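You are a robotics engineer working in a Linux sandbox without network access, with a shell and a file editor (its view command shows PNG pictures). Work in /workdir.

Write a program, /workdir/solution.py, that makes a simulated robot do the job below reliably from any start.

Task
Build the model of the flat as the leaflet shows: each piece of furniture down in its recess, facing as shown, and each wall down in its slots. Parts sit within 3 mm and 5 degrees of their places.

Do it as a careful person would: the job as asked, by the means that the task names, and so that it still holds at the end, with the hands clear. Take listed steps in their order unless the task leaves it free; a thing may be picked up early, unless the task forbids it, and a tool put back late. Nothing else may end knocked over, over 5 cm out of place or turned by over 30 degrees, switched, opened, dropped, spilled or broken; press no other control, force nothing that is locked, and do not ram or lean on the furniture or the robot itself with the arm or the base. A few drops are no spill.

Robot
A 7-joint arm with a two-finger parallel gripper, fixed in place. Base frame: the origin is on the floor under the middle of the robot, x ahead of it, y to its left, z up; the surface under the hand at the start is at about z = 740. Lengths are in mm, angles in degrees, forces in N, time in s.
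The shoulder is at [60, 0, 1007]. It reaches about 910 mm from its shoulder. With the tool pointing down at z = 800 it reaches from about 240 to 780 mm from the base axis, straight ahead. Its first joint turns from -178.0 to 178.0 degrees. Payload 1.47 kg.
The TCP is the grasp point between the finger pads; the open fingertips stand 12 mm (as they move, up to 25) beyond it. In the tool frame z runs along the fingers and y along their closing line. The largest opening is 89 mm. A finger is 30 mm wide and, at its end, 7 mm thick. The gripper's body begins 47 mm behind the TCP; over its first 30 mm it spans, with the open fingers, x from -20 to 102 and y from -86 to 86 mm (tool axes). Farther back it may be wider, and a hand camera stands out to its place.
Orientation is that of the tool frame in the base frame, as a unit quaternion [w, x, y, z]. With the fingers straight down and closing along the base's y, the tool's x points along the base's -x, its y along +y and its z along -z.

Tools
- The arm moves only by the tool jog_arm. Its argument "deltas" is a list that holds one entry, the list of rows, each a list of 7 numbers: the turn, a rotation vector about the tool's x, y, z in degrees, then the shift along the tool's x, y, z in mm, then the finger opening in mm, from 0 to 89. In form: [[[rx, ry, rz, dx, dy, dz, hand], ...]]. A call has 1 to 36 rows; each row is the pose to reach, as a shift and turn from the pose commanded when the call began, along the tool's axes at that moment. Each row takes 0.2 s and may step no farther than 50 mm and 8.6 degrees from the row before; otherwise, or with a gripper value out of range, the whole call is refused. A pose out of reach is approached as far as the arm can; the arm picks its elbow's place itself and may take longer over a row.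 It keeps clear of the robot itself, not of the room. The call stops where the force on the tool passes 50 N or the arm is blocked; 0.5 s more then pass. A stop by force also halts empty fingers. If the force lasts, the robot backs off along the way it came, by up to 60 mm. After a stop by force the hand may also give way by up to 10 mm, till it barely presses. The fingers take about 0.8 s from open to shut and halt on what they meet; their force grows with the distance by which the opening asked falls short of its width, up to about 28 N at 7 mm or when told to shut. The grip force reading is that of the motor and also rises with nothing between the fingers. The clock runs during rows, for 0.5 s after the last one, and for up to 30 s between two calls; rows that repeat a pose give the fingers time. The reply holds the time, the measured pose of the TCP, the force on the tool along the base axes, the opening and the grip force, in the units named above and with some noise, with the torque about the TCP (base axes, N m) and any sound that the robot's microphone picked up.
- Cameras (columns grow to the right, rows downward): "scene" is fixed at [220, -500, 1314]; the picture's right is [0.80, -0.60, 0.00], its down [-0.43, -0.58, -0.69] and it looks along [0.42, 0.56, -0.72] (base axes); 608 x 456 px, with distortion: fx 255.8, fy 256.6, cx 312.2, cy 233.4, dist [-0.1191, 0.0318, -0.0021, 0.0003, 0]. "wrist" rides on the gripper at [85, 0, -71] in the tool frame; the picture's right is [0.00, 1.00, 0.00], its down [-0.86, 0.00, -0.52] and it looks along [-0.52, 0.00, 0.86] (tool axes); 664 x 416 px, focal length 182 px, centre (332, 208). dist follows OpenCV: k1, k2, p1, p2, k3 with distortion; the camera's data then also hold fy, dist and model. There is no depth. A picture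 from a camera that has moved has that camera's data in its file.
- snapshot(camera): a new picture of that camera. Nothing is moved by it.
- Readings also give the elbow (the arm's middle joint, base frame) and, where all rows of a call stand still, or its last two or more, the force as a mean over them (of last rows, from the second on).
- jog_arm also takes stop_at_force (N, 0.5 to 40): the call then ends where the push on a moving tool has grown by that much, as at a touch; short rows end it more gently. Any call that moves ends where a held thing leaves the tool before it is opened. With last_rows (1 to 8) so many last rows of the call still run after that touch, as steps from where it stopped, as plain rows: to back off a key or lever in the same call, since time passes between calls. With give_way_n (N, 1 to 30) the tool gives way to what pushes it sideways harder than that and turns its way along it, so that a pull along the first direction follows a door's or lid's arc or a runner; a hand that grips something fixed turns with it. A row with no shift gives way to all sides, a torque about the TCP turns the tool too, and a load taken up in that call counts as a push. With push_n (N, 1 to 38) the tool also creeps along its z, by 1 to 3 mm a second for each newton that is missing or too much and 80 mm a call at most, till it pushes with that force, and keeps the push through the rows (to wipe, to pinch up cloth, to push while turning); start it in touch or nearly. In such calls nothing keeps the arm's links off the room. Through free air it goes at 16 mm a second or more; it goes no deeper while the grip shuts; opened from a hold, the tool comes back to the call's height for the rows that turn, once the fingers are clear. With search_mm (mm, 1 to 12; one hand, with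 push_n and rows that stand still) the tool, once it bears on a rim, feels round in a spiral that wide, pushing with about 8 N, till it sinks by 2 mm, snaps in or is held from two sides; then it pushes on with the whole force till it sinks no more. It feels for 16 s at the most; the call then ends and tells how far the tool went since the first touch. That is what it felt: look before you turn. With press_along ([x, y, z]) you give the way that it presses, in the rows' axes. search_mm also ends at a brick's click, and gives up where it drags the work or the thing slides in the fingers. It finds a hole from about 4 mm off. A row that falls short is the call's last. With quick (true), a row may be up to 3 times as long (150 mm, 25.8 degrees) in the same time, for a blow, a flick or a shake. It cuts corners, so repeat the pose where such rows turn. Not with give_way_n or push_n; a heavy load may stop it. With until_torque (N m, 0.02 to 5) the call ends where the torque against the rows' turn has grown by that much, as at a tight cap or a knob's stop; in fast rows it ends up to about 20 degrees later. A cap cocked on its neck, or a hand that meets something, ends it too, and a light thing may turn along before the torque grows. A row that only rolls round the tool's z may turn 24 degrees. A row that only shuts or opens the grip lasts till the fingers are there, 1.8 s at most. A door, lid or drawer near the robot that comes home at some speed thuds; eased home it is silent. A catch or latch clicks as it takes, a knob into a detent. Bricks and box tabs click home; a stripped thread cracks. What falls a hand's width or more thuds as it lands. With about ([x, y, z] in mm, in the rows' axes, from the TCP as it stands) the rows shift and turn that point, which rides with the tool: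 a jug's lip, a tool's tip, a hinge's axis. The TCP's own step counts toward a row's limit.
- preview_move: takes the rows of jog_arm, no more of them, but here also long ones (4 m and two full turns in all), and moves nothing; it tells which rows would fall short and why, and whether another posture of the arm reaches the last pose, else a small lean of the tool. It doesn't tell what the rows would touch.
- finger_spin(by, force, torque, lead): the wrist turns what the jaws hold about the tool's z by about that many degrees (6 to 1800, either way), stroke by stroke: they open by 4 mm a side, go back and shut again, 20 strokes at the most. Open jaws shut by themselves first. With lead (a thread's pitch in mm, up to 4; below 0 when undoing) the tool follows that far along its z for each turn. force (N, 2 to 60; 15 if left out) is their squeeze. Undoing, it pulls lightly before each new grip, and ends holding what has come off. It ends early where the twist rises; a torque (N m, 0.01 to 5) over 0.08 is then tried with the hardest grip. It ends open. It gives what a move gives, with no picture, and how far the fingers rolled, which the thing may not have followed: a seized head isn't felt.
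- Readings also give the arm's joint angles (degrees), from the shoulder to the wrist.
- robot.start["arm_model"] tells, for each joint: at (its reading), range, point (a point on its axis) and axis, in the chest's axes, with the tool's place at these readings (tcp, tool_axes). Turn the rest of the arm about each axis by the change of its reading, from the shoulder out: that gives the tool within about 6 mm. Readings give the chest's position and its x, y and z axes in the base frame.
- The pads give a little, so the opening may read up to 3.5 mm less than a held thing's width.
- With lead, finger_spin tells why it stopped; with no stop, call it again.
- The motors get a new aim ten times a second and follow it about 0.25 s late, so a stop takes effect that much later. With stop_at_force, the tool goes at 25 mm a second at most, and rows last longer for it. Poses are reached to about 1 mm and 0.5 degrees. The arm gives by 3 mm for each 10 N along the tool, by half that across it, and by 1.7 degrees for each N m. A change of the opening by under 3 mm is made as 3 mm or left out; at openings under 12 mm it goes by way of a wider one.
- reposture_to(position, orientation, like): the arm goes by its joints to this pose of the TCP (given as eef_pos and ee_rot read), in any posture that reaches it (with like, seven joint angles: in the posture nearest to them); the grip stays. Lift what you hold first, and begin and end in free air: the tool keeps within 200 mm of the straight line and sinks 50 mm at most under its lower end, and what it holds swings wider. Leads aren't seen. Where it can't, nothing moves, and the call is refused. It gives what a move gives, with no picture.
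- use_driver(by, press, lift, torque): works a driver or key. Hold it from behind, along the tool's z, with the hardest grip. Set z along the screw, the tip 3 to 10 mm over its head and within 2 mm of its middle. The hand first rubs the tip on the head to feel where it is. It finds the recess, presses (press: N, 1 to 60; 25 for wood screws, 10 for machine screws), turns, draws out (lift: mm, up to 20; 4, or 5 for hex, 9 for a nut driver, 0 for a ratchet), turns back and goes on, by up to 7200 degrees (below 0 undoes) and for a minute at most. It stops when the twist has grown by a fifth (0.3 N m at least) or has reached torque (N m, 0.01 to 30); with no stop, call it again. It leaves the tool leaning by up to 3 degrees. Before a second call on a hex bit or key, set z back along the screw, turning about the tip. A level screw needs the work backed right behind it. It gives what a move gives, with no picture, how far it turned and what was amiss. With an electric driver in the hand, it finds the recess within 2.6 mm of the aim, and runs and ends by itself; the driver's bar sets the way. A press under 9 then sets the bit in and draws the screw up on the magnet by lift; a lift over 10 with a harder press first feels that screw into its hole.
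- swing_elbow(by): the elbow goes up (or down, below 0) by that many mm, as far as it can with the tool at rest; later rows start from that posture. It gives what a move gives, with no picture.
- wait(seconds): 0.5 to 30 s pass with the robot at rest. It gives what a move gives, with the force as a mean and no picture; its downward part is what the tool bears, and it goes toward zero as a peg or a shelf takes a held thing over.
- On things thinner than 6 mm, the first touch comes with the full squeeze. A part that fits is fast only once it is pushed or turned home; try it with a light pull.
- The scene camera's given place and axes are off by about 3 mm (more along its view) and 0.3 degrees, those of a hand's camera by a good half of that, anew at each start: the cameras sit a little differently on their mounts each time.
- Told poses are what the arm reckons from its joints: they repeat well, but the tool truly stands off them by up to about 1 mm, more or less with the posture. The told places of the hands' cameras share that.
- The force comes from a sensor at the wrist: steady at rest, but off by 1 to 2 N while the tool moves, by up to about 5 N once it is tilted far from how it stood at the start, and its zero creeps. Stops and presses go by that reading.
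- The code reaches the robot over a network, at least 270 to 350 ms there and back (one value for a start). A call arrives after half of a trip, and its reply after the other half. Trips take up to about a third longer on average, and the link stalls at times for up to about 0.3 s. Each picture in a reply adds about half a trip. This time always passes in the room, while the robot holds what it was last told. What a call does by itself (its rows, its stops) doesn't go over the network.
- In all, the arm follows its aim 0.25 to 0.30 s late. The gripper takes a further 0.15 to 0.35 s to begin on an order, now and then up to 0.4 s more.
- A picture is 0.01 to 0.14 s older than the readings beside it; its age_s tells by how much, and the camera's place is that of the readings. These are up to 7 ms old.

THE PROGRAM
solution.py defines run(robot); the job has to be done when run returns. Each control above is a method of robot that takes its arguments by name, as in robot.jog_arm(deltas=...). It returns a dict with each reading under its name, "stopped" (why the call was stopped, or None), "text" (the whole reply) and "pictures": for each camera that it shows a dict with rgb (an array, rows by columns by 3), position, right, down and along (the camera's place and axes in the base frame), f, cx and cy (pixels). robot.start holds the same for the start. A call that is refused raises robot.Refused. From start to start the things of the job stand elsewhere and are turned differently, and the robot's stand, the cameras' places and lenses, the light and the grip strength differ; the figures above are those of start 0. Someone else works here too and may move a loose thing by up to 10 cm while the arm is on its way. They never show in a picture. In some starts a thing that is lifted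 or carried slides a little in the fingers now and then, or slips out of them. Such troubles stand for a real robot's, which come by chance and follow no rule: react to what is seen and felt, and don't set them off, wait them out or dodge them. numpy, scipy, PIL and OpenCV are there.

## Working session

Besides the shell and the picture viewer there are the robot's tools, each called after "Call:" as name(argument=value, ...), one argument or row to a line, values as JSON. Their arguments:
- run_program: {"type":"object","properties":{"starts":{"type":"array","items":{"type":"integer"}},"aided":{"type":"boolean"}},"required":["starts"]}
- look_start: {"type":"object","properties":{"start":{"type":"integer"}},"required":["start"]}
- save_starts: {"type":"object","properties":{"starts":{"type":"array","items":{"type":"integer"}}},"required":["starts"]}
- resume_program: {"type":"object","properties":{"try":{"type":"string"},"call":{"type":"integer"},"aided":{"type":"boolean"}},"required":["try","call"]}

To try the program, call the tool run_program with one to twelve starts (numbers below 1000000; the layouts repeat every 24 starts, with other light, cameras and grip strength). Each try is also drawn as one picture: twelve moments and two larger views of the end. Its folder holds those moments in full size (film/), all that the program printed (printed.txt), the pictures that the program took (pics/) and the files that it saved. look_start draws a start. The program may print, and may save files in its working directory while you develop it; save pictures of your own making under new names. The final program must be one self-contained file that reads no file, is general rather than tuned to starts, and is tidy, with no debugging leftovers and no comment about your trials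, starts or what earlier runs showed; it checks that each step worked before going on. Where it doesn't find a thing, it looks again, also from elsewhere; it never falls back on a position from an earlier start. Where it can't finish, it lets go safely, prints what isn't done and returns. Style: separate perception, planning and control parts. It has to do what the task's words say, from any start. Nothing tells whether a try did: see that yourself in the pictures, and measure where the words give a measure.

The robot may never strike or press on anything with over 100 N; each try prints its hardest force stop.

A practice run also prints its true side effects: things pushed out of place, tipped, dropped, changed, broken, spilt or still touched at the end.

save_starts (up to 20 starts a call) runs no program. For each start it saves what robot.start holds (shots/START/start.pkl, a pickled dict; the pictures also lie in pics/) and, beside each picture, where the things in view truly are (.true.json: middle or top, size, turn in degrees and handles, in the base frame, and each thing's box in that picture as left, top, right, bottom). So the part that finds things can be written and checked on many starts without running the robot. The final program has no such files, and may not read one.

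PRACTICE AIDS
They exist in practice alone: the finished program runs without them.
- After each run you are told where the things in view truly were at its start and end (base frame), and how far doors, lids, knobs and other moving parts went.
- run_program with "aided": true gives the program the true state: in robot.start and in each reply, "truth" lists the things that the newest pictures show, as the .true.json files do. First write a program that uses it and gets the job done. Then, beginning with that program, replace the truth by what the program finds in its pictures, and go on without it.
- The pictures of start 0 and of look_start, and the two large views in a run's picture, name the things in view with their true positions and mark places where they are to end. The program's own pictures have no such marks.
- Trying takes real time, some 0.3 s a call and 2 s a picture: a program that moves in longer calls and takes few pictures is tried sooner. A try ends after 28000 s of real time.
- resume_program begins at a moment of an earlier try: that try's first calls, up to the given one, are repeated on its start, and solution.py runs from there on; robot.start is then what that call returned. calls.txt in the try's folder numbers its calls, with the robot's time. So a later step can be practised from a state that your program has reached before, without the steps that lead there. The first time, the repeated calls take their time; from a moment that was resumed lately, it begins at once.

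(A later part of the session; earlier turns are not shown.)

```bash
cd /workdir; cat src/e_planning.py
```

```text
# ======================================================================================
# Planning: reach and routes
# ======================================================================================

SHOULDER = np.array([60.0, 0.0, 1007.0])
UPPER_ARM, FOREARM, HAND = np.array([52.5, 0, 293]), np.array([-77.5, 0, 342.5]), np.array([-76, 0, 247])
POLE_AZIMUTH = 108.0


def tool_pose(position, bearing, tilt=0.0):
    """The hand pointing down with its camera toward `bearing`, then tilted so that the
    fingers point that way too."""
    return shift(*position) @ turn(z=bearing) @ turn(x=180) @ turn(y=tilt)


def tool_at(joints):
    a, b, c, d, e, f, g = joints
    return (shift(*SHOULDER) @ turn(z=a) @ turn(y=b) @ turn(z=c) @ shift(*UPPER_ARM) @ turn(y=d)
            @ shift(*FOREARM) @ turn(z=e) @ turn(y=f) @ shift(*HAND) @ turn(z=g + 180))


def posture(tool, spare=6.0):
    """The joint angles for this pose with the elbow up, or None where it is out of reach."""
    upper, fore = np.linalg.norm(UPPER_ARM), np.linalg.norm(FOREARM)
    along = tool[:3, 2]
    flange = tool[:3, 3] - HAND[2] * along - SHOULDER
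    forward = flange
    for _ in range(4):
        wrist = flange + HAND[0] * unit(forward - (forward @ along) * along)
        span, azimuth = np.linalg.norm(wrist), np.arctan2(wrist[1], wrist[0])
        at_shoulder, at_elbow = np.arccos(np.clip(
            [(upper ** 2 + span ** 2 - fore ** 2) / (2 * upper * span),
             (upper ** 2 + fore ** 2 - span ** 2) / (2 * upper * fore)], -1, 1))
        shoulder = np.arccos(wrist[2] / span) - at_shoulder - np.arcsin(UPPER_ARM[0] / upper)
        elbow = np.pi - at_elbow + np.arcsin(UPPER_ARM[0] / upper) - np.arcsin(FOREARM[0] / fore)
        forward = np.r_[np.sin(shoulder + elbow) * np.array([np.cos(azimuth), np.sin(azimuth)]),
                        np.cos(shoulder + elbow)]
    azimuth, shoulder, elbow = np.degrees([azimuth, shoulder, elbow])
    hand = (turn(y=-shoulder - elbow) @ turn(z=-azimuth) @ tool)[:3, :3]
    swivel, bend, roll = np.degrees([np.arctan2(hand[1, 2], hand[0, 2]), np.arccos(np.clip(hand[2, 2], -1, 1)),
                                     np.arctan2(hand[2, 1], -hand[2, 0])])
    if (span > upper + fore - spare or np.hypot(*wrist[:2]) < 90 or azimuth > POLE_AZIMUTH
            or elbow > 172 or bend < 12 or abs(swivel) > 110):
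        return None
    return np.array([azimuth, shoulder, 0.0, elbow, swivel, bend, wrap(roll + 180)])


def strain(joints):
    """A cost for postures near the arm's limits."""
    return max(0, abs(joints[6]) - 155) / 8 + max(0, 50 - joints[3]) / 15 + max(0, 25 - joints[5]) / 10


def line(start, goal, step=45.0, swing=8.0):
    """Poses from start to goal, straight and evenly spaced."""
    distance, angle = apart(start, goal)
    count = max(1, int(np.ceil(max(distance / step, angle / swing))))
    return [between(start, goal, (k + 1) / count) for k in range(count)]


def keeps_clear(poses, body, obstacles, margin):
    """Whether the body keeps the margin all the way, or near the ends what those allow."""
    first, last = (body.at(pose).gap(obstacles, margin) - 0.5 for pose in (poses[0], poses[-1]))
    for pose in poses[1:-1]:
        need = min(margin, *(gap + 0.2 * sum(apart(pose, end)) * (margin > 10)
                             for gap, end in [(first, poses[0]), (last, poses[-1])]))
        if body.at(pose).gap(obstacles, margin + 1) < need:
            return False
    return True


def slide_is_clear(start, goal, body, obstacles):
    poses = [start] + line(start, goal, 12, 4)
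    return (keeps_clear(poses, body, obstacles, 6)
            and all(posture(pose, 2) is not None for pose in poses[3::3]))


def swing_is_clear(first, last, body, obstacles):
    """The same for a move by the joints, from one posture to another."""
    count = int(np.abs(last - first) @ [3, 3, 2, 3, 2, 2, 1] / 10) + 3
    return keeps_clear([tool_at(joints) for joints in np.linspace(first, last, count)], body, obstacles, 22)


def perch(pose, height):
    """The pose lifted to a height, and drawn toward the arm as far as reach asks."""
    pose = raised(pose, max(0, height - pose[2, 3]))
    inward = unit((SHOULDER - pose[:3, 3]) * [1, 1, 0])
    for distance in range(0, 200, 20):
        drawn = shift(*(distance * inward)) @ pose
        if posture(drawn) is not None:
            return drawn
    return None


def hub(first, last, arm, turned, rolled):
    """A posture with the hand high up and pointing down, part of the way from one to another."""
    azimuth, roll = first[[0, 6]] + (last - first)[[0, 6]] * [turned, rolled]
    return np.array([min(azimuth, POLE_AZIMUTH - 1), arm[0], 0, arm[1], 0, 180 - sum(arm), roll])


def route(start, joints, goal, body, known, unsure):
    """Legs from start to goal, each (straight, pose); the others go by the joints. Where it is
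    unsure what stands in a place, the hand keeps out of it or rises from it."""
    obstacles, (distance, angle) = known + unsure, apart(start, goal)
    if distance < 130 and angle < 25 and slide_is_clear(start, goal, body, obstacles):
        return [(True, goal)]

    @functools.cache
    def perches(rise):
        first, last = (perch(pose, min(start[2, 3], goal[2, 3]) + rise) for pose in (start, goal))
        first = start if first is None else first
        clear = (last is not None and slide_is_clear(start, first, body, known)
                 and slide_is_clear(last, goal, body, obstacles))
        return (first, last) if clear else None

    detours = itertools.product([(-22, 125), (5, 95)], (0.5, 0, 1), (0.5, 0, 1))
    for detour, rise in itertools.product([None, *detours], (0, 40, 80, 120, 160, 210, 270)):
        if perches(rise) is None:
            continue
        first, last = perches(rise)
        rises, sinks = apart(start, first)[0] > 1, apart(last, goal)[0] > 1
        ends = [posture(first) if rises else joints, posture(last)]
        via = [hub(*ends, *detour)] if detour else []
        stops = [ends[0], *via, ends[1]]
        if all(swing_is_clear(a, b, body, obstacles) for a, b in zip(stops, stops[1:])):
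            return ([(True, first)] * rises + [(False, tool_at(stop)) for stop in via] + [(False, last)]
                    + [(True, goal)] * sinks)
    return None


# ======================================================================================
# Planning: places to look from
# ======================================================================================

def lookouts(points, distance, scene, wish, joints, *without):
    """Hand poses from which the points are seen, the best first.

    `wish` gives a cost for the direction from their middle to the camera.
    """
    point, options = points.mean(0), []
    for bearing, tilt, off, farther in itertools.product(
            range(0, 360, 15), range(-20, 51, 10), (19, 5), (1, 1.25, 1.6)):
        ahead = CAMERA[:3, 3] + distance * farther * turn(y=-off)[:3, 2]
        tool = tool_pose(point, bearing, tilt) @ shift(*-ahead)
        toward = unit(carry(tool, CAMERA[:3, 3]) - point)
        options.append((wish(toward) + 3 * (farther - 1) + abs(tilt) / 60 + (off < 19) / 4, tool))
    ranked = []
    for cost, tool in sorted(options, key=lambda option: option[0]):
        if len(ranked) > 150 or cost == np.inf:
            break
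        angles = posture(tool, 10)
        if angles is not None:
            ranked.append((cost + strain(angles) + abs(angles[6] - joints[6]) / 400, tool))
    obstacles, screens, hand = scene.obstacles() + scene.unsure(), scene.screens(*without), hand_boxes(WIDEST)
    for _, tool in sorted(ranked, key=lambda option: option[0]):
        if (hand.at(tool).gap(obstacles, 30) > 22
                and not screens.hide(points, carry(tool, CAMERA[:3, 3])).any()):
            yield tool


def from_above(toward):
    return 4 * (1 - toward[2])


def from_side(direction, slant):
    """The wish to look from this level direction, slanting by this much from the vertical."""
    best = np.sin(np.radians(slant)) * unit(direction) + np.cos(np.radians(slant)) * UP
    return lambda toward: 4 * np.linalg.norm(toward - best)


def either_side(direction, slant):
    near, far = from_side(direction, slant), from_side(-direction, slant)
    return lambda toward: min(near(toward), far(toward) + 0.5)


def squarely_from(direction):
    """The wish to see an upright face well, or not at all."""
    wish = from_side(direction, 50)
    return lambda toward: wish(toward) if toward @ direction > 0.42 else np.inf


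# ======================================================================================
# Planning: grasps and goals
# ======================================================================================

@dataclass
class Move:
    """How to take a part and where to put it.

    `grip` is the tool's pose in the part's frame. A far part is taken with the hand askew, in
    the pose `approach`, and turns into the grip as the fingers shut. The hand comes from the
    direction `way`, which is straight up unless the part leans. The pads end up `width` apart,
    and need `span` to pass the part.
    """
    part: Part
    grip: np.ndarray
    approach: np.ndarray
    way: np.ndarray
    width: float
    span: float
    cost: float
    opening: float = WIDEST
    goal: np.ndarray = None
    seat: np.ndarray = None

    @property
    def skew(self):
        return apart(self.grip, self.approach)[1]

    @property
    def rescues_wall(self):
        return self.part.is_wall and self.seat is None

    def hover(self, pose, opening):
        """The tool's pose over the part, from which it comes down."""
        tool = pose @ self.approach
        top = (carry(pose, self.part.shape.hull.corners()) @ self.way).max()
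        return shift(*self.way * (top + 10 - (finger_boxes(opening).at(tool).corners() @ self.way).min())) @ tool


GRIP_LIMIT = 82.0
# A lean of the hand is a tilt about the closing line, a roll across it and a turn about the vertical.
UPRIGHT_LEANS = [(tilt, 0, 0) for tilt in (0, 10, -10, 20, -20)]
STEEP_LEANS = [(tilt, 0, 0) for tilt in (0, 15, -15, -25, 30, 40, 50, 65)]
FAR_LEANS = list(itertools.product((0, 20, 35, 50), (0, -8, 8, -15, 15), (0, -25, 25)))
WALL_LEANS = list(itertools.product((0, -20, 20, -45, 45), (0, -12, 12, -24, 24, -35, 35), [0]))


def grip_frames(part, pose, from_any_side):
    """For each line along which the pads may close on the part and each side that the hand may
    come from: a frame with y along that line and z to that side, and the part's size in it."""
    up, shape = pose[2, :3], part.shape
    yaws = np.arange(0, 360, 30) + np.degrees(np.arctan2(up[1], up[0])) if part.is_round else range(0, 360, 90)
    sides = [way[2, :3] for way in FLAT_WAYS if way[2, :3] @ up > -0.5] if from_any_side else [up]
    for closing, up in itertools.product([turn(z=yaw)[:3, 0] for yaw in yaws] + [UP, -UP], sides):
        if abs(closing @ up) < 0.75:
            frame, along = np.eye(4), unit(np.cross(closing, up))
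            frame[:3, :3] = np.c_[along, closing, np.cross(along, closing)]
            corners = shape.hull.corners() @ frame[:3, :3]
            low, high = corners.min(0), corners.max(0)
            size = high - low
            if part.is_round and closing[2] == 0:
                size[1] = shape.size[1]
            yield frame @ shift(*(low + high)[:2] / 2, low[2]), size


def squared(in_hand, part):
    """A part's pose in the hand, once the pads have set its faces square to themselves."""
    across = in_hand[1, :3]
    by_the_side = part.is_round and abs(across[2]) < 0.7
    across = across * ([1, 1, 0] if by_the_side else np.eye(3)[np.abs(across).argmax()])
    correction = turn(*np.degrees(np.cross(in_hand[:3, :3] @ unit(across), [0, 1, 0])))
    pivot = np.array([0, 0, 10.0])
    return shift(*pivot) @ correction @ shift(*-pivot) @ in_hand


PAD = np.array(list(itertools.product(spread(-15, 15, 3), [0], spread(-33, 0, 3))))


def pad_contact(shape, tip):
    """How pads with their tips at this pose meet the part: how far apart they are then, how far
    off its middle, on what area both bear, and round which point."""
    points, axis, solid = carry(tip, PAD), np.abs(tip[:3, 1]).argmax(), shape.spans[:len(shape.blocks)]
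    under = np.delete((points[:, None] > solid[..., 0]) & (points[:, None] < solid[..., 1]), axis, 2).all(2)
    low, high = np.where(under, solid[:, axis, 0], 1e3).min(1), np.where(under, solid[:, axis, 1], -1e3).max(1)
    both = under.any(1) & (low < low.min() + 0.6) & (high > high.max() - 0.6)
    across = ((low.min() + high.max()) / 2 - shape.hull.centres[0, axis]) * np.sign(tip[axis, 1])
    return high.max() - low.min(), across, 9.0 * both.sum(), points[both].sum(0) / max(1, both.sum())


def grip_places(part, base, size, tilt, roll, sunk):
    """Where along a grip frame and how high the fingertips may be: `sunk` above the underside at least."""
    length, width, tall = size
    lowest = sunk + 3 + np.abs(np.sin(np.radians([tilt, roll]))) @ [15, width / 2 + 16]
    heights = {max(lowest, tall - depth) for depth in ((30, 20) if part.is_wall else (45, 32, 18))}
    if sunk or roll and not part.is_wall:
        steps = [step for step in (12, 24, 40, 60, 80, 100) if step <= length / 2 - (30 if part.is_wall else 12)]
    else:
        steps = np.linspace(0, length / 2, 9)[1:]
    balance = carry(inverse(base), part.shape.weight_point)[0] if part.is_wall else 0
    return itertools.product([balance] + [side * step for step in steps for side in (-1, 1)], heights)


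def grips(part, pose, leans, sunk):
    """The ways to take a part, the cheapest first. One that is to be `sunk` is taken at its widest."""
    shape, found = part.shape, []
    for (base, size), (tilt, roll, yaw) in itertools.product(grip_frames(part, pose, leans is WALL_LEANS), leans):
        way = (pose @ base)[:3, 2]
        for offset, height in grip_places(part, base, size, tilt, roll, sunk) if size[1] <= GRIP_LIMIT else []:
            tip = base @ tool_pose((offset, 0, height), 0, tilt)
            width, across, area, middle = pad_contact(shape, tip)
            span, grip = size[1] + 2 * abs(across), tip @ shift(0, across, -tip_reach(width))
            if (area < (170 if sunk else 100) or span > GRIP_LIMIT or sunk and span > width + 1
                    or hand_boxes(width + 6).at(grip).gap(shape.blocks, 2) < 1.5):
                continue
            cost = (abs(tilt) / 12 + abs(roll) / 4 + abs(yaw) / 10 + 6 * (1 - way[2]) + 250 / area
                    + 2.5 * (width > size[0] + 1) + (span - width) / 6
                    + np.linalg.norm(((middle - shape.weight_point) @ base[:3, :3])[:2]) / 15)
            pads = base @ shift(*carry(inverse(base), middle))
            approach = pads @ turn(z=yaw) @ turn(x=roll) @ inverse(pads) @ grip
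            found.append(Move(part, grip, approach, way, width, span, cost))
    return sorted(found, key=lambda move: move.cost)


def first_look(move, pose, height):
    """Where the hand looks at a part from before it comes down. A wall's end has to show."""
    tool = move.hover(pose, move.opening)
    if move.part.is_wall:
        tool, end = raised(tool, max(15, height - tool[2, 3])), move.part.shape.high[0]
        along = pose[:3, 0] * np.sign(pose[:3, 0] @ tool[:3, 0])
        camera = (carry(tool, CAMERA[:3, 3]) - pose[:3, 3]) @ along
        places = [shift(*along * way) @ tool for way in (max(0, end + 10 - camera), 30 - end - camera)]
        tool = next((place for place in places if posture(place) is not None), tool)
    return perch(tool, height)


def approach_cost(start, tool, openings, obstacles, least):
    """The cost of coming straight from the start to this pose, and the best of the openings for it."""
    angles = posture(tool)
    if angles is None or posture(start) is None:
        return np.inf, None
    best, poses = (np.inf, None), [start] + line(start, tool, 20)
    for rank, opening in enumerate(openings):
        hand = hand_boxes(opening)
        gap = min(hand.at(pose).gap(obstacles, 8) for pose in poses)
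        if gap >= least:
            best = min(best, (strain(angles) + 0.3 * rank + (8 - gap) / 4, opening))
        if gap >= 8:
            break
    return best


def plan_move(part, scene, goals, leans, sunk=0.0, without=()):
    """The cheapest way to take a loose part to one of the goals, each (cost, pose)."""
    pose, best = scene.loose[part], None
    things, floors = scene.parts(part, *without) + scene.stands().grown(4) + ROBOT_BODY.grown(25), scene.floors()
    room = min(4, part.shape.hull.at(pose).gap(things, 10) - 6)
    for move in grips(part, pose, leans, sunk):
        limit = np.inf if best is None else best.cost
        if move.cost >= limit:
            break
        tool, closed = pose @ move.approach, hand_boxes(move.width)
        if posture(tool) is None or closed.at(tool).gap(floors, 3) < 2:
            continue
        needed = move.span + (0.4 if part.is_wall else 0.8) * move.skew
        openings = sorted({min(WIDEST, needed + more) for more in (18, 12, 8)}, reverse=True)
        openings = [opening for opening in openings if hand_boxes(opening).at(tool).gap(floors, 3) > 1]
        if not openings or move.skew > 1 and not part.is_wall and (
                openings[-1] == WIDEST or part.shape.hull.at(tool @ inverse(move.grip)).gap(things, 5) < room):
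            continue
        cost, opening = approach_cost(move.hover(pose, move.width), tool, openings,
                                      things + floors.grown([0, 0, -6]), 2)
        cost += 10 * (part.is_wall and posture(raised(tool, 115)) is None)
        cost += sum(5 * max(0, 1 - sum(apart(tool, mishap)) / 60) for mishap in scene.mishaps)
        for goal_cost, goal in goals:
            if move.cost + cost + goal_cost >= limit:
                break
            end = goal @ move.grip
            if end[2, 2] > (0.05 if part.is_wall else -0.4) or closed.at(end).gap(floors, 3) < 2:
                continue
            last, _ = approach_cost(raised(end, 115 if part.is_wall else 45), end,
                                    [min(WIDEST, move.width + 7)], things, 1.5)
            if move.cost + cost + goal_cost + last < limit:
                limit = move.cost + cost + goal_cost + last
                best = replace(move, cost=limit, opening=opening, goal=goal)
    return best


def plan_install(part, scene, without=()):
    goals = [(0.0, scene.plate @ seat) for seat in part.seats()]
    move = plan_move(part, scene, goals, UPRIGHT_LEANS, part.depth, without)
    return move and replace(move, seat=inverse(scene.plate) @ move.goal)


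def way_in(part, seat, scene):
    """How far to the side a part comes down to keep off its neighbours, and from what height."""
    others = scene.parts(part).at(inverse(scene.plate))
    body = part.shape.hull.at(raised(seat, part.depth + 3))
    side = min(itertools.product((0, -2, 2, -4, 4), repeat=2),
               key=lambda xy: 0.1 * np.hypot(*xy) - body.at(shift(*xy)).gap(others, 5))
    height = next(up for up in range(30, 300, 10) if body.at(shift(*side, up)).gap(others, 30) > 22)
    return np.array(side, float), height


def free_spots(things, scene, near, count=8):
    """Places on the table with room round them, within easy reach and near a pose; each with a cost."""
    probe, spots = Boxes.spanning((-1, 1, -1, 1, 0, 150)), []
    x0, x1, y0, y1 = np.add(TABLE_AREA, [50, -50, 50, -50])
    for x, y in itertools.product(spread(x0, x1, 25), spread(y0, y1, 25)):
        spot = scene.table @ shift(x, y, TABLE_TOP)
        reach = np.hypot(*(spot[:3, 3] - SHOULDER)[:2])
        room = probe.at(spot).gap(things, 90) if 300 < reach < 710 else 0
        if room > 28:
            cost = apart(spot, near)[0] / 200 + max(0, reach - 560) / 40 + max(0, y0 + 50 - y) / 25
            spots.append((cost + (90 - room) / 15, cost, spot))
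    chosen = []
    for _, cost, spot in sorted(spots, key=lambda option: option[0]):
        if len(chosen) < count and all(apart(spot, other)[0] > 60 for _, other in chosen):
            chosen.append((cost, spot))
    return chosen


def free_poses(part, scene, rests):
    """Poses on the table in which the part rests clear of everything, each with a cost."""
    things, poses = scene.screens(part), []
    for (cost, spot), yaw, rest in itertools.product(
            free_spots(things, scene, scene.loose[part]), range(0, 360, 30), rests):
        pose = spot @ turn(z=yaw) @ rest
        room = part.shape.hull.at(pose).gap(things, 50)
        if room > 12 and carry(inverse(scene.table) @ pose, part.shape.hull.corners())[:, 1].min() > TABLE_AREA[2] + 15:
            poses.append((cost + (50 - room) / 12, pose))
    return sorted(poses, key=lambda option: option[0])


def turns_left(shape, pose):
    """How many quarter turns in the hand it takes to stand the shape upright."""
    axis = np.abs(pose[2, :3]).argmax()
    if axis == 2:
        return 0 if pose[2, 2] > 0 else 2
    return 1 if shape.size[1 - axis] <= GRIP_LIMIT else 2


def plan_set_aside(part, scene, without=()):
    """A move to a free place on the table. A part that has fallen over gets nearer to upright if it can."""
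    turns = turns_left(part.shape, scene.loose[part])
    for wanted in sorted({max(0, turns - 1), turns}):
        rests = [resting(part.shape, way) for way in FLAT_WAYS if turns_left(part.shape, way) == wanted]
        if part.is_round:
            rests = [rest @ turn(z=yaw) for rest in rests for yaw in range(0, 360, 90)]
        goals = free_poses(part, scene, rests)
        for leans in (STEEP_LEANS, FAR_LEANS):
            move = plan_move(part, scene, goals, leans, without=without)
            if move:
                return move
    return None


def plan_rack(part, scene):
    """A move that puts a fallen wall into a free row of the rack: upright, or else on its end."""
    taken = [scene.racked[other][1, 3] for other in scene.in_rack() if other is not part]
    rows = [y for _, y in RACK_ROWS if all(abs(y - other) > 10 for other in taken)]
    things = scene.parts(part) + LEAFLET_BULK.at(scene.leaflet)
    for ways in ([np.eye(4)], [turn(y=90), turn(y=-90)]):
        goals = [(abs(x) / 30, scene.rack @ shift(x, y) @ turn(z=yaw) @ resting(part.shape, way))
                 for x, y, yaw, way in itertools.product((0, -25, 25, -50, 50), rows, (0, 180), ways)]
        goals = [(cost, goal) for cost, goal in goals if part.shape.hull.at(goal).gap(things, 15) > 12]
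        move = plan_move(part, scene, goals, WALL_LEANS)
        if move:
            return move
    return None


@dataclass
class Drag:
    """How a lying wall is drawn along under the fingertips: the tool's poses, from the one in
    which it touches, and the wall's pose at the end."""
    part: Part
    opening: float
    stops: list
    goal: np.ndarray = None

    def fingertips(self, stop):
        reach = self.opening / 2 + 3
        return carry(self.stops[stop], [(x, y, tip_reach(self.opening)) for x in (-10, 10) for y in (-reach, reach)])


def presses(part, pose, obstacles, lever):
    """The ways to set both fingertips on a lying wall about this far from its middle, the best first."""
    found = []
    for opening, offset, yaw, tilt in itertools.product(
            (60, 24), range(-100, 101, 25), range(0, 360, 90), (0, 15, 30)):
        spot = carry(pose, [offset, part.shape.high[1] * np.sign(pose[2, 1]), 56])
        tool = tool_pose(spot, heading(pose) + yaw, tilt) @ shift(z=-tip_reach(opening))
        press = Drag(part, opening, [tool])
        tips = carry(inverse(pose), press.fingertips(0))
        if (part.shape.colour_at(tips * [1, 0, 1]) != "").all():
            cost, _ = approach_cost(raised(tool, 40), tool, [opening], obstacles, 3)
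            cost += 100 / opening + abs(abs(offset) - lever) / 25 + tilt / 10 + abs(tips[0, 1] - tips[1, 1]) / 3
            found.append((cost, press))
    return [press for cost, press in sorted(found, key=lambda option: option[0]) if cost < np.inf]


def overhangs(shape, flat, scene):
    """Poses in which a flat wall stands out over the table's near edge without tipping, the nearest first."""
    start, goals = inverse(scene.table) @ flat, []
    for x, yaw in itertools.product(spread(TABLE_AREA[0] + 60, TABLE_AREA[1] - 60, 35), range(0, 360, 90)):
        pose = spun(shape, start, yaw - heading(start))
        middle, front = carry(pose, shape.weight_point), carry(pose, shape.hull.corners())[:, 1].min()
        goals.append(scene.table @ shift(x - middle[0], TABLE_AREA[2] - min(middle[1] - 24, front + 75)) @ pose)
    return sorted(goals, key=lambda goal: displacement(shape, flat, goal))


def drag_ways(part, flat, scene):
    """Ways for a lying wall from its flat pose to the table's edge, each a list of poses. The
    wall may slide off the rack or the plate, but can't climb them."""
    shape, things = part.shape, scene.parts(part) + LEAFLET_BULK.at(scene.leaflet)
    slabs = [RACK.blocks.at(scene.rack), PLATE.hull.at(scene.plate)]
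    propped = displacement(shape, flat, scene.loose[part]) > 12
    body = Boxes.spanning((shape.low[0], shape.high[0], -40, 40, shape.low[2], shape.high[2]))

    def in_the_way(pose):
        return sum((slab for slab in slabs if not propped or body.at(pose).gap(slab, 1) > 0), things)

    def is_clear(start, goal):
        obstacles = in_the_way(start)
        return (body.at(goal).gap(obstacles, 6) > 5
                and keeps_clear([start] + line(start, goal, 12, 4), body, obstacles, 5))

    def stays_on_table(pose):
        middle = carry(inverse(scene.table) @ pose, shape.weight_point)
        return middle[0] > TABLE_AREA[0] + 50 and middle[1] > TABLE_AREA[2] + 50

    if body.at(flat).gap(scene.parts(part), 1) < -5:
        return
    steps = sorted(itertools.product(range(-200, 201, 40), repeat=2), key=lambda step: np.hypot(*step))[1:]
    stops = [shift(*step) @ flat for step in np.array(steps) @ (turn(z=heading(flat)))[:2, :2].T]
    stops = [flat] + [stop for stop in stops if stays_on_table(stop) and is_clear(flat, stop)]
    for goal in overhangs(shape, flat, scene):
        stop = next((stop for stop in stops if is_clear(stop, goal)), None)
        if stop is not None:
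            yield [flat, stop, goal]


def can_drag(drag, sinking, things, scene):
    """Whether the hand can follow, also where the wall sinks under it, and stays over the table."""
    path = drag.stops[:1] + line(*drag.stops[:2], 15, 5) + line(*drag.stops[1:], 15, 5)
    if carry(inverse(scene.table), drag.fingertips(-1))[:, 1].min() < TABLE_AREA[2] + 8:
        return False
    postures, hand = [posture(tool) for tool in path], hand_boxes(drag.opening)
    return (all(angles is not None for angles in postures) and np.abs(np.diff(postures, axis=0)).max() < 30
            and all(hand.at(raised(tool, -sinking * min(1, k / 6))).gap(things, 3) > 2 for k, tool in enumerate(path)))


def plan_drag(part, scene):
    """A drag that brings a lying wall to where it can be taken by its faces. It is drawn along
    by its middle, but turned on the spot by an end."""
    pose, things = scene.loose[part], scene.parts(part) + LEAFLET_BULK.at(scene.leaflet) + ROBOT_BODY
    if abs(pose[2, 1]) < 0.8:
        return None
    flat, middle = laid_flat(part.shape, pose, scene), part.shape.weight_point
    drawing, turning = (presses(part, pose, things, lever) for lever in (0, 100))
    sinking = carry(pose - flat, middle)[2]

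    def drag_along(way):
        on_the_spot = np.linalg.norm(carry(way[-1] - flat, middle)) < 2 * apart(flat, way[-1])[1]
        drags = (replace(press, stops=[stop @ inverse(flat) @ press.stops[0] for stop in way], goal=way[-1])
                 for press in (turning if on_the_spot else drawing))
        return next((drag for drag in drags if can_drag(drag, sinking, things, scene)), None)

    best, least = None, np.inf
    for drag in itertools.islice(filter(None, map(drag_along, drag_ways(part, flat, scene))), 24):
        move = plan_rack(part, replace(scene, loose={**scene.loose, part: drag.goal}))
        if move and move.cost < least:
            best, least = drag, move.cost
        if least < 18:
            break
    return best


def plan_tidying(strays, scene):
    """A move that clears away the first of these parts that can be reached."""
    moves = (plan_rack(part, scene) or plan_drag(part, scene) if part.is_wall else plan_set_aside(part, scene)
             for part in strays)
    return next(filter(None, moves), None)


def plan_next(part, scene, ready):
    """The next move toward seating a part: to its seat if it is `ready`, else to a better place,
    else a move that takes a neighbour out of the way."""
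    def own_move(without=()):
        move = plan_install(part, scene, without) if ready else None
        return move or (None if part.is_wall else plan_set_aside(part, scene, without))

    move = own_move()
    neighbours = sorted((other for other in scene.loose if other is not part and not other.is_wall),
                        key=lambda other: apart(scene.loose[other], scene.loose[part])[0])
    for count in range(1, min(4, len(neighbours)) + 1):
        if move is None and own_move(neighbours[:count]):
            move = plan_tidying(neighbours[count - 1::-1], scene)
    return move
```

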